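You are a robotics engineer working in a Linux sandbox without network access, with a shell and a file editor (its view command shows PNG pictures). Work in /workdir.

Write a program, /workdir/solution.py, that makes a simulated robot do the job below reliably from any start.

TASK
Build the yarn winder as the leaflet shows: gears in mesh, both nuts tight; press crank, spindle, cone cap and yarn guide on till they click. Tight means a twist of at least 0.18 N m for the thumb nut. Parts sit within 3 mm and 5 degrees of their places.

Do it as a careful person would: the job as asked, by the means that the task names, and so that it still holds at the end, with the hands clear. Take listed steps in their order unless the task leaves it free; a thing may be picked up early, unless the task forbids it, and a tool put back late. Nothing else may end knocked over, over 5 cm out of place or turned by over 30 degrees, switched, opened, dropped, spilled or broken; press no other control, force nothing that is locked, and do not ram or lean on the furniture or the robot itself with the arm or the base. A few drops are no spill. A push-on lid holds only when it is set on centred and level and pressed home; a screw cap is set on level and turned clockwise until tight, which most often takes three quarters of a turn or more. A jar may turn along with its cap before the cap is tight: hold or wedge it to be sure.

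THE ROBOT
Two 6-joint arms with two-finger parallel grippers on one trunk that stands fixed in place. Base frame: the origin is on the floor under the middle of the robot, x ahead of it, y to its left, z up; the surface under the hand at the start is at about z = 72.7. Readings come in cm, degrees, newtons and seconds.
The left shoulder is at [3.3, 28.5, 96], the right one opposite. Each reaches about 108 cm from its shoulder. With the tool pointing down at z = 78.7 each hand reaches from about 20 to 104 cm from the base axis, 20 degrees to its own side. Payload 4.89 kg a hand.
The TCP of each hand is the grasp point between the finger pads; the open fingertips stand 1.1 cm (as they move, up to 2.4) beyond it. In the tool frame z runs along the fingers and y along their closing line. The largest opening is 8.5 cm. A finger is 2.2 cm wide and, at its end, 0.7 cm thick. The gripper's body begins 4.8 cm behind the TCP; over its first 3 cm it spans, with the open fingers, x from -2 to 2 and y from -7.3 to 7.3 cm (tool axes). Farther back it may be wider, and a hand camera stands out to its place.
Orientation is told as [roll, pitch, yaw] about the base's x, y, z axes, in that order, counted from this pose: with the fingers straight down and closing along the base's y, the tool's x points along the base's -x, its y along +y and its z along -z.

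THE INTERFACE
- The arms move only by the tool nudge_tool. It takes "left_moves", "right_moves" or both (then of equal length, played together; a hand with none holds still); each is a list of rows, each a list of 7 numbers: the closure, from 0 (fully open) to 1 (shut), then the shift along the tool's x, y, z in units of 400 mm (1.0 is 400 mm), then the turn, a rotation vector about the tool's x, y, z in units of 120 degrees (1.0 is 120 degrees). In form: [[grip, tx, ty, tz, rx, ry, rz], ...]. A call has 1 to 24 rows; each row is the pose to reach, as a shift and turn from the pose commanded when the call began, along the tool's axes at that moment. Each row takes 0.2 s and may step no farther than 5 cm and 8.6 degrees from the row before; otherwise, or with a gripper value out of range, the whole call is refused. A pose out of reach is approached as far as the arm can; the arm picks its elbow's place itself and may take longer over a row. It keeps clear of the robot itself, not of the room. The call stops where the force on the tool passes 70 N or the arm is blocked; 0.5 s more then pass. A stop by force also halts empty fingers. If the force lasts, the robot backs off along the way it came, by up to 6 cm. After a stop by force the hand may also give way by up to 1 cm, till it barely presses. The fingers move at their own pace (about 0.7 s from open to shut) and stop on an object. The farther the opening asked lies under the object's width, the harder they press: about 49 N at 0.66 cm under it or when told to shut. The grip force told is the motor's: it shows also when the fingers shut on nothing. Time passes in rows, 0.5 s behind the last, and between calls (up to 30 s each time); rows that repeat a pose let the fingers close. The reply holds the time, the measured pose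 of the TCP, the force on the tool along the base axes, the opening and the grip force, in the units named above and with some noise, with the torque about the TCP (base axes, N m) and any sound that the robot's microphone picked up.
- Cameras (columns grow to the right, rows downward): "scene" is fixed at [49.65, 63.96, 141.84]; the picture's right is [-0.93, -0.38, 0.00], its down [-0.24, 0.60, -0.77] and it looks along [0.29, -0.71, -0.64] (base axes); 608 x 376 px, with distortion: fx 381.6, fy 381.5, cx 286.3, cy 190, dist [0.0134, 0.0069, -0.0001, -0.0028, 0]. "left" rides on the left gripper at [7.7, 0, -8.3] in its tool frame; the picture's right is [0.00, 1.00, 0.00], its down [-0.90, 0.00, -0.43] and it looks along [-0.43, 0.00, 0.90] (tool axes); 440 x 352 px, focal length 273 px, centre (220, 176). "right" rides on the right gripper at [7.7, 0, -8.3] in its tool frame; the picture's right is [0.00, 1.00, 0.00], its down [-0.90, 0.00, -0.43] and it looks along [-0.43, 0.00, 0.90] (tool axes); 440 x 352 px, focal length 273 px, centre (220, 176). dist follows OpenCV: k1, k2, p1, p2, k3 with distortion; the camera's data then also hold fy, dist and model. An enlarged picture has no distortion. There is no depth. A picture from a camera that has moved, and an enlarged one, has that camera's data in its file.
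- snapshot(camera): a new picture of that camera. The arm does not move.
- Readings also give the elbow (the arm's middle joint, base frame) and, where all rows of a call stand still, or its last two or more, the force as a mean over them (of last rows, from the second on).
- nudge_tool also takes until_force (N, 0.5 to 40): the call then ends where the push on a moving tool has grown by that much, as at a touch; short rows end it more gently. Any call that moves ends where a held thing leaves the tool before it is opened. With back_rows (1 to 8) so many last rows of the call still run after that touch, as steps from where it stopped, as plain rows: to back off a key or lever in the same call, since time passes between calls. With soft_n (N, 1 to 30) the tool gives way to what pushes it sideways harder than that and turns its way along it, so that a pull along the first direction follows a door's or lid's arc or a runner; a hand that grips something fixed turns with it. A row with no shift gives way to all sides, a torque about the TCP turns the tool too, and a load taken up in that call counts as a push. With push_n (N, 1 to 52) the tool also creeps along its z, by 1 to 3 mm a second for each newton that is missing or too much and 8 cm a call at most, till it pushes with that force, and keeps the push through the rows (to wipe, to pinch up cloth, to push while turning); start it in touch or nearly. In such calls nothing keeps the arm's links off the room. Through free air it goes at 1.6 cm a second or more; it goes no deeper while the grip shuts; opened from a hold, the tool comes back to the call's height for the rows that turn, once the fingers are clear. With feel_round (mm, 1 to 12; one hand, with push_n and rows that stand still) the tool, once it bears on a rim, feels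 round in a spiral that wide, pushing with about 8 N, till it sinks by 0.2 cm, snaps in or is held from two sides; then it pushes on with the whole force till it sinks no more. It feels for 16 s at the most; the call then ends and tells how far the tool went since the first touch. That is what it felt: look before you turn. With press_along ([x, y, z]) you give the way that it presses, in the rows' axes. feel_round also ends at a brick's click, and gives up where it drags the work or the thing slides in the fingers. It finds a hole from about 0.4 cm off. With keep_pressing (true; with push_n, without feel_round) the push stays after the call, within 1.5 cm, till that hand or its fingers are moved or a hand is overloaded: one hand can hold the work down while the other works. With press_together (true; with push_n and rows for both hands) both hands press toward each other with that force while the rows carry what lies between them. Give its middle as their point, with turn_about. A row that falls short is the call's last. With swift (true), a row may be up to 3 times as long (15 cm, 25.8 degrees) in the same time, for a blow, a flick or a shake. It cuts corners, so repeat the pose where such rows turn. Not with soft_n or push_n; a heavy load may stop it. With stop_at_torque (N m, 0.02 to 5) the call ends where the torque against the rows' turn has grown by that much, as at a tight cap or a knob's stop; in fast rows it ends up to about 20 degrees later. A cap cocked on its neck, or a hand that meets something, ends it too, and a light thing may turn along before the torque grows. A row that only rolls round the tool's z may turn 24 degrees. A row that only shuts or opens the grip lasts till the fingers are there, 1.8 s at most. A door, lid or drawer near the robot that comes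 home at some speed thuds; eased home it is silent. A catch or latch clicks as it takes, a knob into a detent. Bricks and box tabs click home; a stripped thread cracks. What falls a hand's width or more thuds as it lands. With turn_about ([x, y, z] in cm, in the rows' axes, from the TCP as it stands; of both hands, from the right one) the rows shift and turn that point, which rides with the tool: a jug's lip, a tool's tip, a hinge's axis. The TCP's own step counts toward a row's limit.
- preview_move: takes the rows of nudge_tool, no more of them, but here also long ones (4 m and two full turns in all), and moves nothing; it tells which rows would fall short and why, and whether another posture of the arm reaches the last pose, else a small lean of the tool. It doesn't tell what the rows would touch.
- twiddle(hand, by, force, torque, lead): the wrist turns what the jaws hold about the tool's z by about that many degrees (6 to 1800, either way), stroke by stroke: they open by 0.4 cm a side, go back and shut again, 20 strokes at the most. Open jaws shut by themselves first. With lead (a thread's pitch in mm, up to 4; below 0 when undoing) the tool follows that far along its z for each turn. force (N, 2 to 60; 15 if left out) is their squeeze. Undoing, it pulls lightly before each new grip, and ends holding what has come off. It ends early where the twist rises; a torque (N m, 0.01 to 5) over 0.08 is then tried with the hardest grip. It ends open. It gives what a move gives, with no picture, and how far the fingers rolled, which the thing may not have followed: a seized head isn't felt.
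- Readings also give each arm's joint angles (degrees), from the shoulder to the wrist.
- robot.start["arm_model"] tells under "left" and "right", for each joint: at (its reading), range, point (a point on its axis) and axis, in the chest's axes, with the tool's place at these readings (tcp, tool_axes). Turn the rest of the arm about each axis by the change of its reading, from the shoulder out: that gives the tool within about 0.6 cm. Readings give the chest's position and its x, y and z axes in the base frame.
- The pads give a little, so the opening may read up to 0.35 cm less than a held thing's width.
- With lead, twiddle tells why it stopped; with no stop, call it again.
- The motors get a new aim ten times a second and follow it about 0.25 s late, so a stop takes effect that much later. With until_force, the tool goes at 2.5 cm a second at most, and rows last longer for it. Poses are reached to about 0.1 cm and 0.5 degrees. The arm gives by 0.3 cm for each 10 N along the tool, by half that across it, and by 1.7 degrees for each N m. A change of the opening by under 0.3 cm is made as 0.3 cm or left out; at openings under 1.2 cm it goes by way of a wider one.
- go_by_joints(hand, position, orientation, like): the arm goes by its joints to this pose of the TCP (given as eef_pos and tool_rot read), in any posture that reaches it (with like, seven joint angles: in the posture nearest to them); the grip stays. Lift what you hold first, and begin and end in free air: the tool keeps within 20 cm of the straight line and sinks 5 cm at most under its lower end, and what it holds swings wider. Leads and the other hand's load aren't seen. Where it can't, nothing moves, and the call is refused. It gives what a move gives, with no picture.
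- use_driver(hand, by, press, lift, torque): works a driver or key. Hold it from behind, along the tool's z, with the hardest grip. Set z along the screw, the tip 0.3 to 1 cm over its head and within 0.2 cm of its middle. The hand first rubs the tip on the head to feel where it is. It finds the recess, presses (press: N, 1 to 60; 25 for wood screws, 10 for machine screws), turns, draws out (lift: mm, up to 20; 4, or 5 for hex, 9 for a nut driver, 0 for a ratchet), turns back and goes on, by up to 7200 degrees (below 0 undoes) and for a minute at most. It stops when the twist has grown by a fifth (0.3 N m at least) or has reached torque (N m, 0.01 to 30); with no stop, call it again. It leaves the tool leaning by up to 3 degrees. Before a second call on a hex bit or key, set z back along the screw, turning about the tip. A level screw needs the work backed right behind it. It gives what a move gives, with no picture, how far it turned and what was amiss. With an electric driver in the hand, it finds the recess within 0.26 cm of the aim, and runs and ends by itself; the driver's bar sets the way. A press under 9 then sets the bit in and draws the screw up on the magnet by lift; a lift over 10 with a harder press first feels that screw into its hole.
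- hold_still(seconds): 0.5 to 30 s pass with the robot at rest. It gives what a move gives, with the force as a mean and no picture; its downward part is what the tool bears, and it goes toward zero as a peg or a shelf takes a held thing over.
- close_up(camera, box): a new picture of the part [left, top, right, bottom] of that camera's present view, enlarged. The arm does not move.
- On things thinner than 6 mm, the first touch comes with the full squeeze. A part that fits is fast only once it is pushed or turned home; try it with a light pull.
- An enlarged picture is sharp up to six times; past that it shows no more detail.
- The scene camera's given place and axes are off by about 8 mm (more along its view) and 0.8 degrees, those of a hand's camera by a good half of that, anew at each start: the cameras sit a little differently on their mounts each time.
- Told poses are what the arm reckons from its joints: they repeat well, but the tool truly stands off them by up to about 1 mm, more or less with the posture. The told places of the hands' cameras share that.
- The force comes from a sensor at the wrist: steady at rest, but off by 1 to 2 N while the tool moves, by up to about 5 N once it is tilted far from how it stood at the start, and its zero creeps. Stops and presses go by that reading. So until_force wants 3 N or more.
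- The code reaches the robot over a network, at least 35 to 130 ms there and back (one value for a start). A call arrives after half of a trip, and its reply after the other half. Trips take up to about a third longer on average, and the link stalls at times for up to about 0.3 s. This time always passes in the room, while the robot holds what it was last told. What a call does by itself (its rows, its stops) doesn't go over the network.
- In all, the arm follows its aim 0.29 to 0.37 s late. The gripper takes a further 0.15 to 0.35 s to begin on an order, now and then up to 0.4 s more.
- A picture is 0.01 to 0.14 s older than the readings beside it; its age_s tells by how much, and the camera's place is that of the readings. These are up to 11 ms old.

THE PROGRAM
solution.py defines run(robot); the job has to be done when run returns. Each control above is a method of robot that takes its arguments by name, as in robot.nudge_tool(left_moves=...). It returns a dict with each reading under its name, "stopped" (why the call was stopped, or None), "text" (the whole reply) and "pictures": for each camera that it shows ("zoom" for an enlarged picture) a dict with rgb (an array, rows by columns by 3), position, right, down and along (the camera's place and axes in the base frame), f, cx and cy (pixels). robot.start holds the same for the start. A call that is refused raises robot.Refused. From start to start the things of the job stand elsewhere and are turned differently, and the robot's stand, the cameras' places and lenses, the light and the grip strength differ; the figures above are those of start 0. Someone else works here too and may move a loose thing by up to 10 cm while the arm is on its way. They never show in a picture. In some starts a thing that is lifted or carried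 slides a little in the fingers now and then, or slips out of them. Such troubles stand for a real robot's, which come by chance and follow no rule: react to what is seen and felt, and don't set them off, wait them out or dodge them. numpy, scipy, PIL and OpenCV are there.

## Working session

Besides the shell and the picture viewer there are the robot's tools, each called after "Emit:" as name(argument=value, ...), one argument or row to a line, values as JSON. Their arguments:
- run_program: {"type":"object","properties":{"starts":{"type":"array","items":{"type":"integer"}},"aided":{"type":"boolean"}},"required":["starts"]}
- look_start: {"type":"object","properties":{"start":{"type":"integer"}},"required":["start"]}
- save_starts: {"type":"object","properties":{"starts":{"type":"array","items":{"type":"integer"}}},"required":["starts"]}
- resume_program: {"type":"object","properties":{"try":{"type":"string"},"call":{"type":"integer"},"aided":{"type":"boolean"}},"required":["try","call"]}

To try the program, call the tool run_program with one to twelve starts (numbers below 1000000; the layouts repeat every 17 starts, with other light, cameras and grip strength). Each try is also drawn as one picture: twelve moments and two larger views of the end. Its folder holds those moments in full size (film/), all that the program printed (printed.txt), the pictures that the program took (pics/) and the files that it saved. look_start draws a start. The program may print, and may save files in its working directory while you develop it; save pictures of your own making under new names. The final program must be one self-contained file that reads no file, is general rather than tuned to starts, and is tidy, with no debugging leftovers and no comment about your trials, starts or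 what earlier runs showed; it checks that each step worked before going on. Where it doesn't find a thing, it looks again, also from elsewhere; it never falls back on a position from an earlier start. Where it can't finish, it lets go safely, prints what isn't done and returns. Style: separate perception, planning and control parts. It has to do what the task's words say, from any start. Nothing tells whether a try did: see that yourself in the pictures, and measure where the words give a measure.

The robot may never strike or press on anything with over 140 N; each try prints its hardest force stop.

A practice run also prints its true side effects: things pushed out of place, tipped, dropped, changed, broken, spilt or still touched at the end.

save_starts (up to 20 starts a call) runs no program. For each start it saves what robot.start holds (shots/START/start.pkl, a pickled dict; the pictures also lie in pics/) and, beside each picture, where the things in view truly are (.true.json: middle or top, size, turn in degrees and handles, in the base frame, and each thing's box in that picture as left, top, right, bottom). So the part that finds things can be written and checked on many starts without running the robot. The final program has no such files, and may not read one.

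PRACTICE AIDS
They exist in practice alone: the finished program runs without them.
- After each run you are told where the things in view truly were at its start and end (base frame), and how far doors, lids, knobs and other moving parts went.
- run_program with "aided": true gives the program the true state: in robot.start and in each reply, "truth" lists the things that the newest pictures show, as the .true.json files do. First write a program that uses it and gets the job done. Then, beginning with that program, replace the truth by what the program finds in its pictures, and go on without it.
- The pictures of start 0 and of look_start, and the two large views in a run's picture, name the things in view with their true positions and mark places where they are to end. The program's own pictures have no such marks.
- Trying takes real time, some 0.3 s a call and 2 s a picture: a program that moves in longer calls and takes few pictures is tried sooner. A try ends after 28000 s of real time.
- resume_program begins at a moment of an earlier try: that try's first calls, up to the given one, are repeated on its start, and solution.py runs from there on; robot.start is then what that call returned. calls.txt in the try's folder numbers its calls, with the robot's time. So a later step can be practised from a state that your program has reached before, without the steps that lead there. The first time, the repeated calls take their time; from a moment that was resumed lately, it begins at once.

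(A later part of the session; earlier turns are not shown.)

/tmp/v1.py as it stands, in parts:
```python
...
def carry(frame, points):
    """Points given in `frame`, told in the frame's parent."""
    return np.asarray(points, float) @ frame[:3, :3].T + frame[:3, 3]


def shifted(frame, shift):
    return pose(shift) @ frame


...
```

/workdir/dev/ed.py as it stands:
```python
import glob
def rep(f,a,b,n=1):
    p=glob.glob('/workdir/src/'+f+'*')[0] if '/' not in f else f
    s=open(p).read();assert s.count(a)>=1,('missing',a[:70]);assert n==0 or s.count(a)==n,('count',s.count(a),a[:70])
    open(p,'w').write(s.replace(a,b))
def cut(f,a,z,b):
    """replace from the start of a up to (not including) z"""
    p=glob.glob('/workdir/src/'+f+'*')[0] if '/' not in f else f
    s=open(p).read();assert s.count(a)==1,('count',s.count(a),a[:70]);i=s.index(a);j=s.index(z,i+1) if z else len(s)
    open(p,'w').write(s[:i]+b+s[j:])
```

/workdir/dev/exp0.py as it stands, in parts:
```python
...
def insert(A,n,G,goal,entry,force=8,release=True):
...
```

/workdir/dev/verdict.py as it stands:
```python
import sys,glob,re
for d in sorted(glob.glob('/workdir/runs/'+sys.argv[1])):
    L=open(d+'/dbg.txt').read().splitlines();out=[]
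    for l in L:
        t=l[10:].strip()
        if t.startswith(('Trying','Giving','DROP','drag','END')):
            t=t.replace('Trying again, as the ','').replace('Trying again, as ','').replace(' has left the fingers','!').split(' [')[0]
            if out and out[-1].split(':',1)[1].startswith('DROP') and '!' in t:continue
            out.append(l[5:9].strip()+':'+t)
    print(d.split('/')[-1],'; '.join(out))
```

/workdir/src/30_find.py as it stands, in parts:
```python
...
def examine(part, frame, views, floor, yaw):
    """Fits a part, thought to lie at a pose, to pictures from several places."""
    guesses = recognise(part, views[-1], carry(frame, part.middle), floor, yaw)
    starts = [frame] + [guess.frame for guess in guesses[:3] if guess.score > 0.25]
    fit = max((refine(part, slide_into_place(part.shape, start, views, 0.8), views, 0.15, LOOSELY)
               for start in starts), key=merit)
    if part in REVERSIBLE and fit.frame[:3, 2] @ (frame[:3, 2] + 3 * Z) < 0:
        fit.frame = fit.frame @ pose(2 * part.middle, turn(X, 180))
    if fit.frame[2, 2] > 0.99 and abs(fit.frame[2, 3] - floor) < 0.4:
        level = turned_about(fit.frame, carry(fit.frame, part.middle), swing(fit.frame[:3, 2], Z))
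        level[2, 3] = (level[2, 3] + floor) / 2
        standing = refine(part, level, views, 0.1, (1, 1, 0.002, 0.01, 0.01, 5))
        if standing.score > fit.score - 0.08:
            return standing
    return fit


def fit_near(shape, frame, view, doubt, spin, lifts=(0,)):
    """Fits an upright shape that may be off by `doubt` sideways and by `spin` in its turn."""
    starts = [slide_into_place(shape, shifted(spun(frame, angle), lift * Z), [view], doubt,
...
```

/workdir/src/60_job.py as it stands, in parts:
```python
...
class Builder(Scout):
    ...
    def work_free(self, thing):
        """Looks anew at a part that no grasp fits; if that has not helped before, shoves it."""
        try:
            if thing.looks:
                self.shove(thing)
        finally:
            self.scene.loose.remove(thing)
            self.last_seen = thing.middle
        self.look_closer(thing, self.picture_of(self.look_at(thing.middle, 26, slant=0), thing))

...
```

```bash
cd /workdir && grep -B6 -A8 "no grasp" runs/025_start104/dbg.txt runs/025_start139/dbg.txt -h | cut -c1-180; grep "thumb nut" runs/025_start154/dbg.txt | head -12 | cut -c1-180
```

```text
 534  326   base [ 81.53 -29.96  74.5 ] -104.14 0.72 [([81.4, -30.0, 77.8], -104.0)]
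 537  329   seat thumb nut 0.15 at [ 7.79 -0.02  4.8 ] tilt 0.2 | err [ -4.59 -18.71  -0.1 ] truetilt 0
 541  333   note thumb nut 0.66 at [27.27  2.79  1.23] tilt 173.1 | err [ 0.23 -0.04 -0.16] truetilt 180 
 541  333  surveyed [22.  6.] 1 4 pics 114
 556  339   examine thumb nut 0.76 at [27.3   2.77  1.52] tilt 178.6 | err [ 0.16 -0.    0.12] truetilt 180
 556  339   note thumb nut 0.76 at [27.3   2.77  1.52] tilt 178.6 | err [ 0.16 -0.    0.12] truetilt 180 
 556  339 Trying again, as no grasp brings the thumb nut to its place.
 565  346   base [ 81.51 -29.98  74.49] -104.11 0.73 [([81.4, -30.0, 77.8], -104.0)]
 565  346   plan thumb nut right lean 46 w 3.0+1.2 stage [ 17. -12.   2.] tilt 90
 585  353   examine thumb nut 0.49 at [27.37  2.7   1.57] tilt 179.5 | err [ 0.05 -0.09  0.15] truetilt 180
 594  357   grip 2.88 28.9 [ 0.   -0.02  0.07]
 603  362   held thumb nut  0.71 [ 0.   -0.01 -0.  ] [-0.   -0.1   0.17]  err [0.12 0.   0.11] truetilt 90
 612  367   plan thumb nut right lean 30 w 3.0+1.2 stage [ 18. -12.   0.] tilt 0
 623  374   examine thumb nut 0.39 at [ 17.41 -11.59   1.55] tilt 88.1 | err [ 0.06 -0.06  0.16] truetilt 90
 631  376   grip 2.84 29.1 [ 0.07  0.01 -0.  ]
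--
1081  628   examine cone cap 0.24 at [-53.    -1.03   3.35] tilt 121.2 | err [-5.37 83.13  1.87] truetilt 90
1081  628  surveyed [-29.   6.] 1 3 pics 163
1087  632   note cone cap 0.69 at [ 32.15 -11.1   -0.74] tilt 90.9 | err [ 0.95 -1.66 -1.79] truetilt 90 
1087  632  surveyed [  0. -14.] 1 8 pics 165
1109  639   examine cone cap 0.59 at [ 30.37 -11.83   1.17] tilt 93.7 | err [-0.1  -0.02  0.08] truetilt 90
1109  639   note cone cap 0.59 at [ 30.37 -11.83   1.17] tilt 93.7 | err [-0.1  -0.02  0.08] truetilt 90 
1109  639 Trying again, as no grasp brings the cone cap to its place.
1127  647   base [78.86 23.1  73.21] -79.46 0.64 [([78.8, 23.2, 76.5], -80.0)]
1127  647   plan cone cap right lean 3 w 2.2+1.2 stage [ 19. -12.   1.] tilt 90
1148  655   examine cone cap 0.50 at [ 30.39 -11.78   1.03] tilt 86.4 | err [-0.06 -0.04 -0.01] truetilt 90
1156  657   grip 2.16 22.9 [0.02 0.01 0.03]
1162  661   held cone cap SLID 0.69 [-0.17  0.02  0.2 ] [-0.01  4.82  0.29]  err [ 0.11 -0.07 -0.21] truetilt 92
1165  664   held cone cap  0.69 [-0.  0.  0.] [-0.01  0.01  0.14]  err [ 0.1  -0.08 -0.13] truetilt 88
1173  669   plan cone cap right lean 60 w 2.2+1.2 seat
1183  676   examine cone cap 0.63 at [ 18.96 -12.51   1.16] tilt 90.0 | err [-0.04 -0.04  0.07] truetilt 90
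 101   86   note thumb nut 0.68 at [ 21.93 -10.22  -0.71] tilt 12.4 | err [ 0.33  0.21 -0.65] truetilt 0 
 101   90   note thumb nut 0.73 at [ 10.99 -18.93   0.15] tilt 0.7 | err [ 0.09 -0.01  0.23] truetilt 0 
 548  380 STEP thumb nut
 548  380   plan thumb nut left lean 0 w 3.0+1.2 seat
 559  387   examine thumb nut 0.71 at [ 11.01 -18.98   0.13] tilt 0.0 | err [0.03 0.04 0.12] truetilt 0
 573  393   held thumb nut  0.81 [ 0. -0.  0.] [-0.15  0.04 -0.03]  err [ 0.03 -0.02  0.1 ] truetilt 1
 582  400   seat thumb nut 0.76 at [-11.51  -0.     5.77] tilt 0.2 | err [ 0.02 -0.01  0.05] truetilt 0
 682  439   seat thumb nut 0.76 at [-11.49  -0.     5.04] tilt 0.1 | err [ 0.03 -0.03  0.12] truetilt 0
 682  439 The thumb nut is on.
 682  439 STEP thumb nut
 702  446   examine thumb nut 0.75 at [ 22.29 -10.72   0.16] tilt 0.0 | err [-0.01 -0.02  0.15] truetilt 0
 702  446   note thumb nut 0.75 at [ 22.29 -10.72   0.16] tilt 0.0 | err [-0.01 -0.02  0.15] truetilt 0 
```

```bash
cd /workdir && python - <<'E'
import sys; sys.path.insert(0,'dev')
from ed import *
rep('30',"""        if standing.score > fit.score - 0.08:
            return standing
    return fit
""","""        if standing.score > fit.score - 0.08:
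            return standing
    sunk = floor - carry(fit.frame, part.shape.corners)[:, 2].min()
    if part.size < 6 and 0 < sunk < 0.6:
        fit.frame = shifted(fit.frame, sunk / 2 * Z)
    return fit
""")
rep('60',"""            if thing.looks:
                self.shove""","""            if thing.looks > 1:
                self.shove""")
E
cat dev/drop.py; cat /tmp/y.py; cat dev/mk.sh
```

```text
# ---- practice only: let parts go on purpose, to exercise the recovery ----
import random
DROP={}   # part -> (probability, max count)
_play=Arm.play
def play(arm,poses,openings=None,**o):
    ld=arm.load
    if ld and openings is None:
        if not hasattr(ld,'left'):
            p,n=DROP.get(ld.part,(0,0));ld.left=None
            if n>0 and RNG.random()<p:ld.left=RNG.randint(3,15);DROP[ld.part]=p,n-1
        if ld.left is not None and len(poses)>3 and not o:
            if ld.left<len(poses):
                k=ld.left;ld.left=None;poses=(list(poses)+[poses[-1]]*2)[:k+3];print('  DROP',ld.part.name,carry(inverse(BLD.scene.board),(poses[k]@ld.inside)[:3,3]))
                return _play(arm,poses,[arm.asked]*k+[ld.width+.5]*3)
            ld.left-=len(poses)
    return _play(arm,poses,openings,**o)
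Arm.play=play
_run2=run
def run(robot):
    global RNG;RNG=random.Random(int(robot.start['pictures']['left']['rgb'].sum()));_run2(robot)
DROP.update({st.part:(.35,1) for st in STEPS});DROP.update({GUIDE:(1,1),PLATE:(1,1)})
#!/bin/bash
# usage: mk.sh [extra files]
cd /workdir; cat src/*.py dev/hooks.py "$@" > solution.py; python -c "import solution"
```

```bash
cd /workdir && echo 'DROP.update({GUIDE:(.8,1)})' > /tmp/y2.py && dev/mk.sh dev/drop.py /tmp/y2.py
```

```text
(no output)
```

Emit:
run_program(
  starts=[45,46,56,57,58,59,60,61,64,65,104,137],
  aided=true,
)

```text
start 45: the program ran to its end; ended at 1315 s after 729 calls; force stops 0; side effects: none; picture: runs/026_start45/film.png
truly, at the start (base frame, cm): large gear middle [64.2, 41.8, 76.2], turned -179.0 degrees; idler gear middle [62.4, 9.7, 74.4], turned -167.0 degrees; small gear middle [84.3, 30.4, 76.2], turned 102.0 degrees; spacer sleeve middle [63.3, 25.7, 74.5], turned 136.0 degrees; spacer sleeve middle [69.4, 28.3, 74.5], turned -39.0 degrees; bridge plate middle [90.8, 4.7, 75.2], turned -88.0 degrees; yarn cone middle [89.1, -33.9, 77.0], turned -178.0 degrees; thumb nut middle [66.2, -2.9, 74.3], turned -63.0 degrees; thumb nut middle [62.0, -21.8, 74.3], turned 30.0 degrees; crank middle [92.0, 35.5, 74.9], turned 154.0 degrees; cone spindle middle [71.9, -13.6, 75.4], turned 158.0 degrees; cone cap middle [101.1, -31.8, 73.5], turned -75.0 degrees; yarn guide middle [91.3, -28.3, 80.7], turned -88.0 degrees; pate can middle [64.1, 50.5, 74.4], turned -88.0 degrees; toy fish middle [74.3, 50.8, 74.0], turned -3.0 degrees; catnip tin middle [63.8, 59.5, 74.7], turned -88.0 degrees
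truly, at the end (base frame, cm): large gear middle [79.1, 10.4, 78.5], turned 156.0 degrees; idler gear middle [79.3, 4.6, 76.7], turned 141.0 degrees; small gear middle [79.4, 0.8, 78.5], turned 63.0 degrees; spacer sleeve middle [79.0, 15.9, 76.8], turned -109.0 degrees; bridge plate middle [79.3, 6.2, 78.1], turned -88.0 degrees; yarn cone middle [79.4, 0.8, 86.0], turned -152.0 degrees; thumb nut middle [79.0, 15.9, 79.2], turned -50.0 degrees; crank middle [79.1, 12.3, 82.5], turned -89.0 degrees; cone spindle middle [79.4, 0.8, 85.5], turned -100.0 degrees; cone cap middle [79.4, 0.8, 90.3], turned 137.0 degrees; yarn guide middle [79.7, -7.4, 81.4], turned -90.0 degrees; pate can middle [64.1, 50.5, 74.4], turned -88.0 degrees; catnip tin middle [63.8, 59.5, 74.7], turned -88.0 degrees; toy fish middle [74.3, 50.8, 74.0], turned -3.0 degrees; treat box middle [74.1, 59.8, 74.5], turned -85.0 degrees
729 END real 2137 pics 177

start 46: the program ran to its end; ended at 1638 s after 896 calls; force stops 0; side effects: none; picture: runs/026_start46/film.png
truly, at the start (base frame, cm): large gear middle [67.0, 1.9, 75.8], turned 70.0 degrees; idler gear middle [72.0, 40.4, 74.0], turned 33.0 degrees; small gear middle [94.4, 27.7, 75.8], turned -21.0 degrees; spacer sleeve middle [69.0, 32.2, 74.1], turned 112.0 degrees; spacer sleeve middle [69.0, 14.8, 74.1], turned 153.0 degrees; bridge plate middle [90.9, 3.0, 74.8], turned -95.0 degrees; yarn cone middle [87.5, -36.1, 76.6], turned -42.0 degrees; thumb nut middle [70.6, -12.7, 73.9], turned 70.0 degrees; thumb nut middle [87.8, -24.0, 73.9], turned -179.0 degrees; crank middle [95.6, 38.0, 74.5], turned -95.0 degrees; cone spindle middle [76.5, -16.7, 78.3], turned -95.0 degrees; cone cap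 middle [59.9, -28.3, 74.0], turned -38.0 degrees; yarn guide middle [87.4, -29.8, 80.3], turned -95.0 degrees; winder base middle [79.4, 4.1, 76.5], turned -95.0 degrees; green project board middle [78.0, 4.2, 73.5], turned -95.0 degrees; pate can middle [69.9, 51.7, 74.0], turned -95.0 degrees
truly, at the end (base frame, cm): large gear middle [79.9, 10.1, 78.1], turned 85.0 degrees; idler gear middle [79.5, 4.3, 76.3], turned -66.0 degrees; bridge plate middle [79.5, 5.9, 77.7], turned -95.0 degrees; yarn cone middle [79.0, 0.5, 85.6], turned -15.0 degrees; thumb nut middle [80.5, 15.5, 78.8], turned 87.0 degrees; thumb nut middle [78.7, -3.7, 78.8], turned -167.0 degrees; crank middle [80.1, 12.0, 82.1], turned -94.0 degrees; cone spindle middle [79.0, 0.5, 85.1], turned -84.0 degrees; cone cap middle [79.0, 0.5, 89.9], turned -20.0 degrees; yarn guide middle [78.4, -7.7, 81.0], turned -96.0 degrees; pate can middle [69.9, 51.7, 74.0], turned -95.0 degrees; catnip tin middle [70.7, 60.6, 74.3], turned -95.0 degrees
896 END real 2689 pics 224

start 56: the program ran to its end; ended at 1381 s after 777 calls; force stops 0; side effects: none; picture: runs/026_start56/film.png
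truly, at the start (base frame, cm): large gear middle [66.5, -1.1, 76.1], turned -118.0 degrees; idler gear middle [67.4, 15.9, 74.3], turned -34.0 degrees; small gear middle [81.2, 16.0, 76.1], turned 179.0 degrees; spacer sleeve middle [69.7, 8.0, 74.3], turned -94.0 degrees; spacer sleeve middle [96.2, 13.0, 74.3], turned 136.0 degrees; bridge plate middle [92.3, -1.5, 75.0], turned -92.0 degrees; yarn cone middle [81.5, -35.8, 76.8], turned 19.0 degrees; thumb nut middle [67.7, -14.6, 74.1], turned -107.0 degrees; thumb nut middle [92.6, -18.6, 74.1], turned 71.0 degrees; crank middle [91.5, 37.0, 74.6], turned -82.0 degrees; cone spindle middle [74.4, -23.6, 75.3], turned -113.0 degrees; cone cap middle [66.8, -38.2, 74.2], turned -124.0 degrees; yarn guide middle [90.8, -34.5, 80.6], turned -92.0 degrees; winder base middle [80.8, -1.2, 76.7], turned -92.0 degrees; green project board middle [79.3, -1.1, 73.8], turned -92.0 degrees
truly, at the end (base frame, cm): large gear middle [81.0, 4.9, 78.4], turned -105.0 degrees; idler gear middle [80.8, -0.9, 76.6], turned -82.0 degrees; small gear middle [80.6, -4.8, 78.4], turned 177.0 degrees; spacer sleeve middle [80.5, -8.9, 76.6], turned 88.0 degrees; bridge plate middle [80.9, 0.7, 77.9], turned -92.0 degrees; yarn cone middle [80.6, -4.7, 85.8], turned 42.0 degrees; thumb nut middle [81.2, 10.4, 79.0], turned -106.0 degrees; crank middle [81.1, 6.8, 82.3], turned -93.0 degrees; cone spindle middle [80.6, -4.8, 85.3], turned -130.0 degrees; cone cap middle [80.6, -4.8, 90.1], turned -94.0 degrees; yarn guide middle [80.4, -12.9, 81.3], turned -92.0 degrees
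777 END real 2393 pics 170

start 57: the program ran to its end; ended at 1308 s after 742 calls; force stops 0; side effects: none; picture: runs/026_start57/film.png
truly, at the start (base frame, cm): large gear middle [76.0, 14.6, 77.1], turned 155.0 degrees; idler gear middle [90.9, 19.8, 75.3], turned -176.0 degrees; small gear middle [92.5, 9.8, 77.1], turned -166.0 degrees; spacer sleeve middle [73.0, 34.7, 74.5], turned 170.0 degrees; spacer sleeve middle [67.3, 4.9, 75.3], turned 134.0 degrees; bridge plate middle [90.0, -10.2, 76.0], turned -100.0 degrees; yarn cone middle [66.5, -48.8, 77.4], turned -8.0 degrees; thumb nut middle [64.9, -19.4, 75.1], turned -80.0 degrees; thumb nut middle [85.0, -33.3, 75.1], turned 169.0 degrees; crank middle [102.8, 19.8, 75.3], turned 145.0 degrees; cone spindle middle [63.8, -12.6, 76.3], turned -156.0 degrees; cone cap middle [66.8, -39.4, 75.2], turned 87.0 degrees; yarn guide middle [83.7, -42.5, 81.6], turned -100.0 degrees; pate can middle [73.2, 40.1, 75.2], turned -100.0 degrees; winder base middle [78.7, -8.1, 77.7], turned -100.0 degrees; green project board middle [77.2, -7.8, 74.8], turned -100.0 degrees
truly, at the end (base frame, cm): large gear middle [79.7, -2.2, 79.4], turned 144.0 degrees; idler gear middle [78.6, -7.9, 77.6], turned 129.0 degrees; small gear middle [78.0, -11.6, 79.4], turned 170.0 degrees; spacer sleeve middle [77.3, -15.8, 77.6], turned -142.0 degrees; bridge plate middle [79.0, -6.2, 78.9], turned -100.0 degrees; yarn cone middle [78.0, -11.7, 86.8], turned 32.0 degrees; thumb nut middle [80.7, 3.2, 80.0], turned -35.0 degrees; thumb nut middle [77.3, -15.8, 80.0], turned 177.0 degrees; crank middle [80.0, -0.3, 83.3], turned -99.0 degrees; cone spindle middle [78.0, -11.6, 86.3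], turned 126.0 degrees; cone cap middle [78.0, -11.6, 91.1], turned 108.0 degrees; yarn guide middle [76.6, -19.7, 82.3], turned -98.0 degrees; catnip tin middle [74.8, 49.0, 75.5], turned -100.0 degrees; pate can middle [73.2, 40.1, 75.2], turned -100.0 degrees
742 END real 2068 pics 202

start 58: the program ran to its end; ended at 1130 s after 657 calls; force stops 0; side effects: none; picture: runs/026_start58/film.png
truly, at the start (base frame, cm): large gear middle [86.5, 29.5, 76.5], turned -156.0 degrees; idler gear middle [72.3, 22.4, 74.7], turned -180.0 degrees; small gear middle [87.4, 12.2, 76.5], turned -42.0 degrees; spacer sleeve middle [63.3, -7.4, 74.7], turned -105.0 degrees; spacer sleeve middle [70.1, 14.8, 74.7], turned 156.0 degrees; bridge plate middle [83.2, -3.8, 75.4], turned -93.0 degrees; yarn cone middle [59.6, -40.5, 77.2], turned 151.0 degrees; thumb nut middle [59.6, -23.4, 74.5], turned 25.0 degrees; thumb nut middle [52.5, -4.6, 74.5], turned 122.0 degrees; crank middle [58.2, 12.0, 75.1], turned 48.0 degrees; cone spindle middle [69.5, -24.1, 78.9], turned -93.0 degrees; cone cap middle [74.2, -42.4, 74.6], turned 146.0 degrees; yarn guide middle [80.9, -36.8, 81.0], turned -93.0 degrees; pate can middle [60.3, 44.0, 74.6], turned -93.0 degrees; winder base middle [71.7, -3.2, 77.1], turned -93.0 degrees; toy fish middle [70.5, 43.4, 74.2], turned -8.0 degrees
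truly, at the end (base frame, cm): large gear middle [72.0, 2.8, 78.8], turned 177.0 degrees; idler gear middle [71.7, -3.0, 77.0], turned 76.0 degrees; small gear middle [71.4, -6.8, 78.8], turned -63.0 degrees; spacer sleeve middle [72.3, 8.3, 77.0], turned 157.0 degrees; bridge plate middle [71.8, -1.3, 78.3], turned -93.0 degrees; yarn cone middle [71.4, -6.8, 86.2], turned 174.0 degrees; thumb nut middle [72.3, 8.3, 79.4], turned 95.0 degrees; crank middle [72.1, 4.7, 82.7], turned -93.0 degrees; cone spindle middle [71.4, -6.8, 85.7], turned -86.0 degrees; yarn guide middle [71.1, -15.0, 81.7], turned -93.0 degrees; catnip tin middle [60.8, 53.0, 74.9], turned -93.0 degrees; pate can middle [60.3, 44.0, 74.6], turned -93.0 degrees; treat box middle [71.1, 52.4, 74.7], turned -90.0 degrees; toy fish middle [70.5, 43.4, 74.2], turned -8.0 degrees
truly, parts that move: small brown carton right bottom flap turns from 90 (shut) to 0 (open) degrees: -0 at the start, -0 to -0 on the way, -0 at the end
657 END real 1832 pics 161

start 59: the program ran to its end; ended at 1225 s after 700 calls; force stops 0; side effects: none; picture: runs/026_start59/film.png
truly, at the start (base frame, cm): large gear middle [65.3, 26.7, 76.3], turned 61.0 degrees; idler gear middle [59.1, 13.3, 74.5], turned 32.0 degrees; small gear middle [83.6, 22.3, 76.3], turned 158.0 degrees; spacer sleeve middle [56.9, 3.0, 74.5], turned 83.0 degrees; spacer sleeve middle [74.4, 15.9, 74.5], turned -163.0 degrees; bridge plate middle [87.1, -9.1, 75.2], turned -93.0 degrees; yarn cone middle [58.1, -46.7, 77.0], turned -136.0 degrees; thumb nut middle [65.4, -22.4, 74.3], turned 76.0 degrees; thumb nut middle [90.5, -37.1, 74.3], turned -55.0 degrees; crank middle [91.9, 19.0, 74.9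], turned 89.0 degrees; cone spindle middle [74.1, -27.2, 75.5], turned 164.0 degrees; cone cap middle [55.7, -41.0, 74.4], turned 86.0 degrees; yarn guide middle [85.0, -42.0, 80.8], turned -93.0 degrees; pate can middle [64.0, 38.6, 74.4], turned -93.0 degrees; toy fish middle [74.2, 38.1, 74.0], turned -8.0 degrees; address label middle [88.7, 41.9, 80.4], turned -93.0 degrees
truly, at the end (base frame, cm): large gear middle [75.9, -2.5, 78.6], turned 36.0 degrees; idler gear middle [75.6, -8.4, 76.8], turned 77.0 degrees; small gear middle [75.4, -12.1, 78.6], turned 117.0 degrees; spacer sleeve middle [75.2, -16.3, 76.8], turned 133.0 degrees; spacer sleeve middle [76.2, 3.0, 76.8], turned 128.0 degrees; bridge plate middle [75.7, -6.6, 78.1], turned -93.0 degrees; yarn cone middle [75.4, -12.1, 86.0], turned -100.0 degrees; thumb nut middle [76.2, 3.0, 79.2], turned 103.0 degrees; thumb nut middle [75.2, -16.3, 79.2], turned -29.0 degrees; crank middle [76.0, -0.6, 82.5], turned -92.0 degrees; cone spindle middle [75.4, -12.1, 85.5], turned 90.0 degrees; cone cap middle [75.4, -12.1, 90.3], turned 123.0 degrees; yarn guide middle [75.1, -20.3, 81.5], turned -94.0 degrees; catnip tin middle [64.4, 47.6, 74.7], turned -93.0 degrees; pate can middle [64.0, 38.6, 74.4], turned -93.0 degrees; small brown carton back bottom flap middle [68.0, 65.9, 74.0], turned to 0.0 degrees (shut 90.0, open 0.0)
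truly, parts that move: small brown carton back bottom flap turns from 90 (shut) to 0 (open) degrees: 0 at the start, 0 to 0 on the way, 0 at the end
700 END real 2071 pics 166

start 60: the program ran to its end; ended at 1835 s after 1012 calls; force stops 0; side effects: none; picture: runs/026_start60/film.png
truly, at the start (base frame, cm): large gear middle [81.1, 16.7, 77.4], turned -27.0 degrees; idler gear middle [78.1, 30.2, 75.6], turned 156.0 degrees; small gear middle [68.5, 3.8, 77.4], turned 1.0 degrees; spacer sleeve middle [71.4, 9.3, 75.6], turned 56.0 degrees; spacer sleeve middle [86.2, 32.3, 75.6], turned 72.0 degrees; bridge plate middle [97.8, -5.2, 76.3], turned -94.0 degrees; yarn cone middle [71.1, -42.2, 78.1], turned -170.0 degrees; thumb nut middle [71.6, -21.4, 75.4], turned 64.0 degrees; thumb nut middle [75.7, -7.7, 75.4], turned -109.0 degrees; crank middle [99.3, 17.6, 76.1], turned -179.0 degrees; cone spindle middle [83.0, -22.8, 76.6], turned -8.0 degrees; cone cap middle [68.6, -34.1, 75.5], turned 35.0 degrees; yarn guide middle [94.9, -38.0, 81.9], turned -94.0 degrees; pate can middle [76.1, 43.2, 75.5], turned -94.0 degrees; toy fish middle [86.3, 42.4, 75.1], turned -9.0 degrees; catnip tin middle [76.8, 52.1, 75.8], turned -94.0 degrees
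truly, at the end (base frame, cm): large gear middle [86.8, 1.7, 79.7], turned -30.0 degrees; idler gear middle [86.4, -4.1, 77.9], turned 95.0 degrees; spacer sleeve middle [85.8, -12.1, 77.9], turned 92.0 degrees; bridge plate middle [86.5, -2.5, 79.2], turned -94.0 degrees; yarn cone middle [86.1, -7.8, 87.2], turned -145.0 degrees; thumb nut middle [85.8, -12.1, 80.3], turned 112.0 degrees; thumb nut middle [87.3, 7.2, 80.3], turned -108.0 degrees; crank middle [86.9, 3.7, 83.7], turned -94.0 degrees; cone spindle middle [86.1, -7.9, 86.7], turned 175.0 degrees; cone cap middle [86.1, -7.9, 91.5], turned 55.0 degrees; yarn guide middle [93.8, -27.7, 75.7], turned 84.0 degrees
1011 Giving up, as the yarn guide would not go on.
1012 END real 2975 pics 256

start 61: the program ran to its end; ended at 1292 s after 726 calls; force stops 0; side effects: none; picture: runs/026_start61/film.png
truly, at the start (base frame, cm): large gear middle [73.2, 19.3, 76.9], turned -160.0 degrees; idler gear middle [59.3, -2.5, 75.1], turned -69.0 degrees; small gear middle [87.2, 14.4, 76.9], turned 131.0 degrees; spacer sleeve middle [65.5, 21.9, 75.2], turned -103.0 degrees; spacer sleeve middle [84.6, 1.0, 75.2], turned -168.0 degrees; bridge plate middle [81.0, -15.6, 75.9], turned -95.0 degrees; yarn cone middle [61.3, -46.2, 77.7], turned -79.0 degrees; thumb nut middle [59.2, -27.7, 75.0], turned -109.0 degrees; thumb nut middle [47.6, -51.9, 75.0], turned -28.0 degrees; crank middle [55.4, 7.3, 75.6], turned 80.0 degrees; cone spindle middle [66.1, -35.6, 76.2], turned 141.0 degrees; cone cap middle [54.6, -52.0, 75.1], turned -60.0 degrees; yarn guide middle [77.8, -48.5, 81.4], turned -95.0 degrees; winder base middle [69.6, -14.7, 77.6], turned -95.0 degrees; green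 project board middle [68.1, -14.5, 74.6], turned -95.0 degrees; pate can middle [59.7, 32.9, 75.1], turned -95.0 degrees
truly, at the end (base frame, cm): large gear middle [70.1, -8.7, 79.2], turned 175.0 degrees; idler gear middle [69.7, -14.4, 77.4], turned -145.0 degrees; small gear middle [69.3, -18.2, 79.2], turned 86.0 degrees; spacer sleeve middle [69.0, -22.4, 77.5], turned -71.0 degrees; spacer sleeve middle [70.5, -3.2, 77.5], turned 123.0 degrees; bridge plate middle [69.8, -12.9, 78.8], turned -95.0 degrees; yarn cone middle [69.4, -18.2, 86.7], turned -51.0 degrees; thumb nut middle [70.6, -3.2, 79.9], turned -84.0 degrees; thumb nut middle [68.9, -22.4, 79.9], turned 54.0 degrees; crank middle [70.2, -6.7, 83.2], turned -94.0 degrees; cone spindle middle [69.3, -18.2, 86.2], turned 106.0 degrees; cone cap middle [69.3, -18.2, 91.0], turned -19.0 degrees; yarn guide middle [68.7, -26.4, 82.2], turned -94.0 degrees; catnip tin middle [60.5, 41.8, 75.4], turned -95.0 degrees; small brown carton back bottom flap middle [64.6, 60.1, 74.7], turned to 0.0 degrees (shut 90.0, open 0.0); pate can middle [59.7, 32.9, 75.1], turned -95.0 degrees
truly, parts that move: small brown carton back bottom flap turns from 90 (shut) to 0 (open) degrees: 0 at the start, 0 to 0 on the way, 0 at the end
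726 END real 2132 pics 163

start 64: the program ran to its end; ended at 1299 s after 740 calls; force stops 0; side effects: none; picture: runs/026_start64/film.png
truly, at the start (base frame, cm): large gear middle [80.8, 23.9, 76.0], turned -111.0 degrees; idler gear middle [67.6, 32.8, 74.2], turned -64.0 degrees; small gear middle [62.7, 12.7, 76.0], turned -112.0 degrees; spacer sleeve middle [88.6, 19.9, 74.2], turned 84.0 degrees; spacer sleeve middle [92.4, 16.8, 74.2], turned 173.0 degrees; bridge plate middle [89.3, -9.4, 74.9], turned -99.0 degrees; yarn cone middle [65.2, -37.9, 76.7], turned 133.0 degrees; thumb nut middle [66.9, -18.7, 74.0], turned 141.0 degrees; thumb nut middle [77.9, -27.6, 74.0], turned -159.0 degrees; crank middle [65.4, -1.2, 74.7], turned 43.0 degrees; cone spindle middle [69.3, -28.4, 75.2], turned 125.0 degrees; cone cap middle [56.7, -43.3, 74.1], turned 96.0 degrees; yarn guide middle [83.8, -41.9, 80.5], turned -99.0 degrees; pate can middle [71.5, 40.5, 74.1], turned -99.0 degrees; winder base middle [78.0, -7.6, 76.6], turned -99.0 degrees; green project board middle [76.5, -7.4, 73.7], turned -99.0 degrees
truly, at the end (base frame, cm): large gear middle [78.9, -1.7, 78.3], turned -124.0 degrees; idler gear middle [78.0, -7.4, 76.5], turned -30.0 degrees; small gear middle [77.4, -11.2, 78.3], turned -128.0 degrees; spacer sleeve middle [76.8, -15.2, 76.5], turned -17.0 degrees; spacer sleeve middle [79.8, 3.8, 76.5], turned 123.0 degrees; bridge plate middle [78.3, -5.7, 77.8], turned -99.0 degrees; yarn cone middle [77.4, -11.2, 85.8], turned 159.0 degrees; thumb nut middle [79.8, 3.8, 78.9], turned 170.0 degrees; crank middle [79.2, 0.3, 82.3], turned -100.0 degrees; cone spindle middle [77.4, -11.2, 85.3],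 turned 87.0 degrees; cone cap middle [77.4, -11.2, 90.1], turned 126.0 degrees; yarn guide middle [76.2, -19.2, 81.2], turned -99.0 degrees; catnip tin middle [72.8, 49.4, 74.4], turned -99.0 degrees; pate can middle [71.5, 40.5, 74.1], turned -99.0 degrees
truly, parts that move: small brown carton right bottom flap turns from 90 (shut) to 0 (open) degrees: -0 at the start, -0 to -0 on the way, -0 at the end
740 END real 2118 pics 207

start 65: the program ran to its end; ended at 1253 s after 727 calls; force stops 0; side effects: none; picture: runs/026_start65/film.png
truly, at the start (base frame, cm): large gear middle [91.5, 31.1, 76.0], turned 125.0 degrees; idler gear middle [67.1, 18.8, 74.2], turned 94.0 degrees; small gear middle [61.7, 3.7, 76.0], turned -8.0 degrees; spacer sleeve middle [67.8, 12.2, 74.3], turned 131.0 degrees; spacer sleeve middle [65.2, 25.0, 74.3], turned -53.0 degrees; bridge plate middle [90.2, -4.2, 75.0], turned -94.0 degrees; yarn cone middle [78.7, -41.5, 76.8], turned -74.0 degrees; thumb nut middle [65.0, -24.8, 74.1], turned -61.0 degrees; thumb nut middle [61.1, -4.8, 74.1], turned -34.0 degrees; crank middle [84.0, 16.0, 74.7], turned 8.0 degrees; cone spindle middle [76.7, -26.0, 75.2], turned 46.0 degrees; cone cap middle [60.5, -43.8, 73.3], turned 79.0 degrees; yarn guide middle [87.6, -37.1, 80.5], turned -94.0 degrees; pate can middle [67.9, 43.8, 74.2], turned -94.0 degrees; toy fish middle [78.0, 43.2, 73.8], turned -9.0 degrees; catnip tin middle [68.5, 52.8, 74.5], turned -94.0 degrees
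truly, at the end (base frame, cm): large gear middle [79.0, 2.5, 78.3], turned 99.0 degrees; idler gear middle [78.7, -3.3, 76.5], turned 57.0 degrees; spacer sleeve middle [78.1, -11.2, 76.6], turned -143.0 degrees; bridge plate middle [78.8, -1.6, 77.9], turned -94.0 degrees; yarn cone middle [78.4, -7.2, 85.8], turned -43.0 degrees; thumb nut middle [79.4, 8.0, 79.0], turned -22.0 degrees; crank middle [79.2, 4.5, 82.3], turned -95.0 degrees; cone spindle middle [78.4, -7.1, 85.3], turned -92.0 degrees; yarn guide middle [78.0, -15.3, 81.2], turned -94.0 degrees
727 END real 2043 pics 166

start 104: the program ran to its end; ended at 1374 s after 805 calls; force stops 0; side effects: none; picture: runs/026_start104/film.png
truly, at the start (base frame, cm): large gear middle [67.5, -26.8, 77.1], turned 85.0 degrees; idler gear middle [85.3, -1.5, 75.3], turned 79.0 degrees; small gear middle [92.8, -11.3, 77.1], turned -148.0 degrees; spacer sleeve middle [64.9, -15.7, 75.4], turned 31.0 degrees; spacer sleeve middle [70.5, -2.8, 75.4], turned 177.0 degrees; bridge plate middle [92.6, -32.8, 76.1], turned -104.0 degrees; yarn cone middle [91.5, -69.9, 77.0], turned -47.0 degrees; thumb nut middle [69.0, -38.0, 75.2], turned -124.0 degrees; thumb nut middle [81.7, -55.6, 75.2], turned 89.0 degrees; crank middle [95.2, -3.9, 75.8], turned -25.0 degrees; cone spindle middle [74.1, -53.1, 76.4], turned -91.0 degrees; cone cap middle [58.6, -60.9, 75.3], turned 57.0 degrees; yarn guide middle [84.1, -64.7, 81.6], turned -104.0 degrees; pate can middle [79.2, 18.5, 75.3], turned -104.0 degrees
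truly, at the end (base frame, cm): large gear middle [82.9, -24.1, 79.4], turned 93.0 degrees; idler gear middle [81.5, -29.8, 77.6], turned 124.0 degrees; small gear middle [80.5, -33.5, 79.4], turned -164.0 degrees; spacer sleeve middle [84.2, -18.8, 77.7], turned 82.0 degrees; spacer sleeve middle [79.5, -37.6, 77.7], turned -153.0 degrees; bridge plate middle [81.9, -28.1, 79.0], turned -104.0 degrees; yarn cone middle [80.6, -33.5, 86.9], turned -21.0 degrees; thumb nut middle [84.2, -18.8, 80.1], turned -91.0 degrees; thumb nut middle [79.5, -37.6, 80.1], turned 75.0 degrees; crank middle [83.3, -22.3, 83.4], turned -104.0 degrees; cone spindle middle [80.5, -33.5, 86.4], turned 153.0 degrees; cone cap middle [80.5, -33.5, 91.2], turned 78.0 degrees; yarn guide middle [78.6, -41.4, 82.4], turned -103.0 degrees
805 END real 2293 pics 201

start 137: the program ran to its end; ended at 1558 s after 889 calls; force stops 0; side effects: none; picture: runs/026_start137/film.png
truly, at the start (base frame, cm): large gear middle [68.3, 41.0, 76.2], turned 7.0 degrees; idler gear middle [62.0, 9.4, 74.4], turned 50.0 degrees; small gear middle [60.2, 22.0, 76.2], turned -134.0 degrees; spacer sleeve middle [92.5, 44.8, 73.5], turned 99.0 degrees; spacer sleeve middle [66.0, 51.9, 73.8], turned 167.0 degrees; bridge plate middle [89.0, 12.3, 75.2], turned -84.0 degrees; yarn cone middle [82.5, -24.6, 77.0], turned 105.0 degrees; thumb nut middle [69.2, -12.1, 74.3], turned -11.0 degrees; thumb nut middle [59.8, -1.8, 74.3], turned -89.0 degrees; crank middle [79.8, 42.8, 74.9], turned -102.0 degrees; cone spindle middle [77.0, -7.8, 76.3], turned 111.0 degrees; cone cap middle [66.4, -20.4, 74.4], turned 84.0 degrees; yarn guide middle [92.0, -20.5, 80.7], turned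 -84.0 degrees; pate can middle [59.0, 55.9, 74.4], turned -84.0 degrees; toy fish middle [69.1, 57.0, 74.0], turned 1.0 degrees; catnip tin middle [58.0, 64.9, 74.7], turned -84.0 degrees
truly, at the end (base frame, cm): large gear middle [76.9, 17.2, 78.5], turned -20.0 degrees; idler gear middle [77.5, 11.4, 76.7], turned -16.0 degrees; small gear middle [77.9, 7.6, 78.5], turned -141.0 degrees; spacer sleeve middle [76.3, 22.6, 76.8], turned 126.0 degrees; spacer sleeve middle [78.4, 3.4, 76.8], turned 155.0 degrees; bridge plate middle [77.3, 13.1, 78.1], turned -84.0 degrees; yarn cone middle [77.9, 7.6, 86.0], turned 125.0 degrees; thumb nut middle [78.4, 3.4, 79.2], turned 21.0 degrees; thumb nut middle [76.3, 22.6, 79.2], turned -81.0 degrees; crank middle [76.7, 19.1, 82.5], turned -84.0 degrees; cone spindle middle [77.9, 7.6, 85.5], turned -110.0 degrees; cone cap middle [77.9, 7.6, 90.3], turned 104.0 degrees; yarn guide middle [78.8, -0.6, 81.4], turned -86.0 degrees; pate can middle [59.0, 55.9, 74.4], turned -84.0 degrees; catnip tin middle [58.0, 64.9, 74.7], turned -84.0 degrees; toy fish middle [69.1, 57.0, 74.0], turned 1.0 degrees
889 END real 2301 pics 260
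```

```bash
cd /workdir && python dev/verdict.py '026*' | cut -c1-330; awk '/STEP yarn guide/{f=1} f' runs/026_start60/dbg.txt | grep -v " base \[" | cut -c1-170 | head -70; for s in 58 65; do grep -E "cone cap|press" runs/026_start$s/dbg.txt | tail -5 | cut -c1-160; done
```

```text
026_start104 478:spindle!.; 641:DROP yarn guide; 683:no grasp brings the yarn guide to its place.; 805:END real 2293 pics 201
026_start137 181:large gear!.; 279:spacer sleeve!.; 368:spacer sleeve!.; 800:DROP yarn guide; 830:no grasp brings the yarn guide to its place.; 889:END real 2301 pics 260
026_start45 630:DROP yarn guide; 729:END real 2137 pics 177
026_start46 135:idler gear can't be put there as it is held.; 249:thumb nut!.; 620:DROP yarn guide; 734:yarn guide is not seen on its place.; 762:no grasp brings the yarn guide to its place.; 775:no grasp brings the yarn guide to its place.; 782:drag right; 799:no grasp brings the yarn guide to its place.; 806:drag right; 822:no
026_start56 570:yarn cone!.; 688:DROP yarn guide; 777:END real 2393 pics 170
026_start57 652:DROP yarn guide; 742:END real 2068 pics 202
026_start58 547:DROP yarn guide; 574:no grasp brings the yarn guide to its place.; 657:END real 1832 pics 161
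026_start59 615:DROP yarn guide; 700:END real 2071 pics 166
026_start60 669:DROP yarn guide; 695:no grasp brings the yarn guide to its place.; 727:yarn guide is not seen on its place.; 751:no grasp brings the yarn guide to its place.; 764:no grasp brings the yarn guide to its place.; 771:drag right; 787:no grasp brings the yarn guide to its place.; 794:drag right; 810:no grasp brings the
026_start61 520:fingers have not got the part.; 537:spindle is not where it was seen.; 660:DROP yarn guide; 726:END real 2132 pics 163
026_start64 650:DROP yarn guide; 740:END real 2118 pics 207
026_start65 601:DROP yarn guide; 627:no grasp brings the yarn guide to its place.; 727:END real 2043 pics 166
1118  658 STEP yarn guide
1118  658   plan yarn guide right lean 15 w 1.8+1.2 seat
1128  665   examine yarn guide 0.64 at [33.08 10.95  0.47] tilt 0.0 | err [-0.11 -0.09 -0.12] truetilt 0 dyaw 1.3
1139  668   grip 1.81 34.0 [ 0.05 -0.    0.01]
1141  669   DROP yarn guide [26.38  7.64  6.38]
1143  670 Trying again, as the yarn guide has left the fingers.
1163  682   seat yarn guide 0.12 at [11.77 -0.01  1.09] tilt 0.6 | err [-2.01 10.    6.78] truetilt 90 dyaw -118.4
1169  685   holder yarn guide 0.24 at [32.94 11.09  0.27] tilt 0.0 | err [  7.47 -12.01   5.95] truetilt 90 dyaw -118.2
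1175  689   note yarn guide 0.82 at [27.53  6.26  0.08] tilt 89.7 | err [ 0.37 -0.15 -0.87] truetilt 90 dyaw -0.6 
1175  689  surveyed [22.  5.] 1 4 pics 167
1187  695   examine yarn guide 0.72 at [27.59  6.07  0.85] tilt 87.6 | err [ 0.07 -0.24  0.15] truetilt 90 dyaw 132.5
1187  695   note yarn guide 0.72 at [27.59  6.07  0.85] tilt 87.6 | err [ 0.07 -0.24  0.15] truetilt 90 dyaw 132.5 
1187  695 Trying again, as no grasp brings the yarn guide to its place.
1204  702   plan yarn guide right lean 42 w 1.8+1.2 seat
1222  709   examine yarn guide 0.73 at [27.54  5.99  0.71] tilt 88.6 | err [ 0.08 -0.16 -0.08] truetilt 90 dyaw 44.2
1234  711   grip 1.81 34.6 [ 0.02 -0.04  0.01]
1244  716   held yarn guide  0.82 [ 0.   -0.    0.05] [-0.01 -0.14  0.42]  err [-0.02 -0.06 -0.17] truetilt 2 dyaw 1.1
1244  717   aim [-0.26  0.05  0.01] 0.67 617
1253  723   threaded True [ 0.19 -0.06  0.32] [0.3 0.3 0.6]
1257  727   seat yarn guide 0.31 at [11.84 -0.01  1.17] tilt 0.9 | err [-8.1  11.32  6.9 ] truetilt 90 dyaw -100.1
1257  727 Trying again, as the yarn guide is not seen on its place.
1276  738   seat yarn guide 0.11 at [11.84  0.    0.99] tilt 0.9 | err [-7.86 11.32  6.65] truetilt 90 dyaw -179.4
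1282  741   holder yarn guide 0.24 at [32.97 11.05  0.31] tilt 0.0 | err [  1.59 -10.49   5.97] truetilt 90 dyaw -179.3
1290  745   note yarn guide 0.81 at [22.94  2.34 -0.19] tilt 88.1 | err [ 0.31 -0.35 -0.97] truetilt 90 dyaw -2.1 
1290  745  surveyed [12. -0.] 1 4 pics 184
1303  751   examine yarn guide 0.61 at [22.7   1.91  1.05] tilt 90.5 | err [-0.1  -0.13 -0.02] truetilt 90 dyaw 0.7
1303  751   note yarn guide 0.61 at [22.7   1.91  1.05] tilt 90.5 | err [-0.1  -0.13 -0.02] truetilt 90 dyaw 0.7 
1303  751 Trying again, as no grasp brings the yarn guide to its place.
1331  764   examine yarn guide 0.57 at [22.61  1.95  0.88] tilt 90.5 | err [-0.06 -0.09 -0.15] truetilt 90 dyaw 0.5
1331  764   note yarn guide 0.57 at [22.61  1.95  0.88] tilt 90.5 | err [-0.06 -0.09 -0.15] truetilt 90 dyaw 0.5 
1331  764 Trying again, as no grasp brings the yarn guide to its place.
1346  771   drag right [3. 0. 0.]
1362  775   aim [-0.03  0.03 -0.01] 0.92 76
1381  787   examine yarn guide 0.62 at [23.6   1.98  1.03] tilt 90.7 | err [-0.15 -0.03 -0.04] truetilt 90 dyaw 0.6
1381  787   note yarn guide 0.62 at [23.6   1.98  1.03] tilt 90.7 | err [-0.15 -0.03 -0.04] truetilt 90 dyaw 0.6 
1381  787 Trying again, as no grasp brings the yarn guide to its place.
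1395  794   drag right [3. 0. 0.]
1408  798   aim [-0.04  0.01 -0.02] 0.92 72
1427  810   examine yarn guide 0.65 at [23.65  1.98  0.98] tilt 90.5 | err [-0.15 -0.08 -0.06] truetilt 90 dyaw 0.7
1427  810   note yarn guide 0.65 at [23.65  1.98  0.98] tilt 90.5 | err [-0.15 -0.08 -0.06] truetilt 90 dyaw 0.7 
1427  810 Trying again, as no grasp brings the yarn guide to its place.
1441  817   drag right [3. 0. 0.]
1456  821   aim [-0.01  0.02 -0.01] 0.93 73
1474  833   examine yarn guide 0.61 at [24.21  1.86  1.48] tilt 93.4 | err [-0.21 -0.07  0.08] truetilt 89 dyaw -0.1
1474  833   note yarn guide 0.61 at [24.21  1.86  1.48] tilt 93.4 | err [-0.21 -0.07  0.08] truetilt 89 dyaw -0.1 
1474  833 Trying again, as no grasp brings the yarn guide to its place.
1488  840   drag right [ 2.6  1.5 -0. ]
1500  844   aim [-0.03  0.04 -0.01] 0.94 81
1519  856   examine yarn guide 0.62 at [25.16  2.03  1.36] tilt 93.3 | err [-0.22  0.05 -0.04] truetilt 90 dyaw -1.5
1519  856   note yarn guide 0.62 at [25.16  2.03  1.36] tilt 93.3 | err [-0.22  0.05 -0.04] truetilt 90 dyaw -1.5 
1519  856 Trying again, as no grasp brings the yarn guide to its place.
1534  863   drag right [-2.6  1.5 -0. ]
1547  867   aim [ 0.  0. -0.] 0.00 0
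1566  879   examine yarn guide 0.60 at [24.66  2.16  1.35] tilt 93.2 | err [-0.22  0.04 -0.  ] truetilt 90 dyaw 179.5
1566  879   note yarn guide 0.60 at [24.66  2.16  1.35] tilt 93.2 | err [-0.22  0.04 -0.  ] truetilt 90 dyaw 179.5 
1566  879 Trying again, as no grasp brings the yarn guide to its place.
1580  886   drag right [-2.6  1.5 -0. ]
1593  890   aim [ 0.  0. -0.] 0.00 0
1613  904   examine yarn guide 0.61 at [24.53  2.32  1.29] tilt 92.6 | err [-0.19  0.05  0.01] truetilt 90 dyaw -1.4
1613  904   note yarn guide 0.61 at [24.53  2.32  1.29] tilt 92.6 | err [-0.19  0.05  0.01] truetilt 90 dyaw -1.4 
1613  904 Trying again, as no grasp brings the yarn guide to its place.
1627  911   drag right [-3. -0. -0.]
1640  915   aim [ 0.  0. -0.] 0.00 0
1660  928   examine yarn guide 0.57 at [24.45  2.25  1.49] tilt 92.9 | err [-0.23  0.01  0.16] truetilt 90 dyaw -1.7
1660  928   note yarn guide 0.57 at [24.45  2.25  1.49] tilt 92.9 | err [-0.23  0.01  0.16] truetilt 90 dyaw -1.7 
1660  928 Trying again, as no grasp brings the yarn guide to its place.
1673  935   drag right [-3.   -0.01 -0.  ]
1687  939   aim [ 0.  0. -0.] 0.00 0
1704  951   examine yarn guide 0.58 at [24.48  2.3   1.29] tilt 92.7 | err [-0.19 -0.   -0.01] truetilt 90 dyaw -1.5
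1704  951   note yarn guide 0.58 at [24.48  2.3   1.29] tilt 92.7 | err [-0.19 -0.   -0.01] truetilt 90 dyaw -1.5 
 882  520   held cone cap  0.85 [-0.03 -0.   -0.01] [-0.03 -0.12 -0.01]  err [-0.   -0.04 -0.08] truetilt 0
 895  532   press True -0.01/4 -0.02/10 -0.02/14 -0.09/17 -0.14/21 -0.32/22 -0.32/10 -0.32/4 -0.32/2
 899  536   seat cone cap 0.87 at [ 3.66 -0.02 15.88] tilt 0.1 | err [ 0.05 -0.01 -0.09] truetilt 0
 899  536 The cone cap is on.
1115  649   press True -0.03/5 -0.05/9 -0.08/13 -0.16/16 -0.17/8 -0.15/2
 990  577   held cone cap  0.81 [-0.03  0.    0.03] [ 0.04 -0.04 -0.34]  err [ 0.01 -0.08  0.07] truetilt 0
1001  587   press True -0.01/3 -0.02/8 -0.02/12 -0.12/16 -0.11/7 -0.11/3 -0.11/0
1005  591   seat cone cap 0.89 at [ 3.61 -0.   15.96] tilt 0.1 | err [ 0.   -0.06  0.04] truetilt 0
1005  591 The cone cap is on.
1238  719   press True -0.03/4 -0.04/8 -0.06/11 -0.07/15 -0.16/17 -0.15/9 -0.13/3 -0.13/1
```

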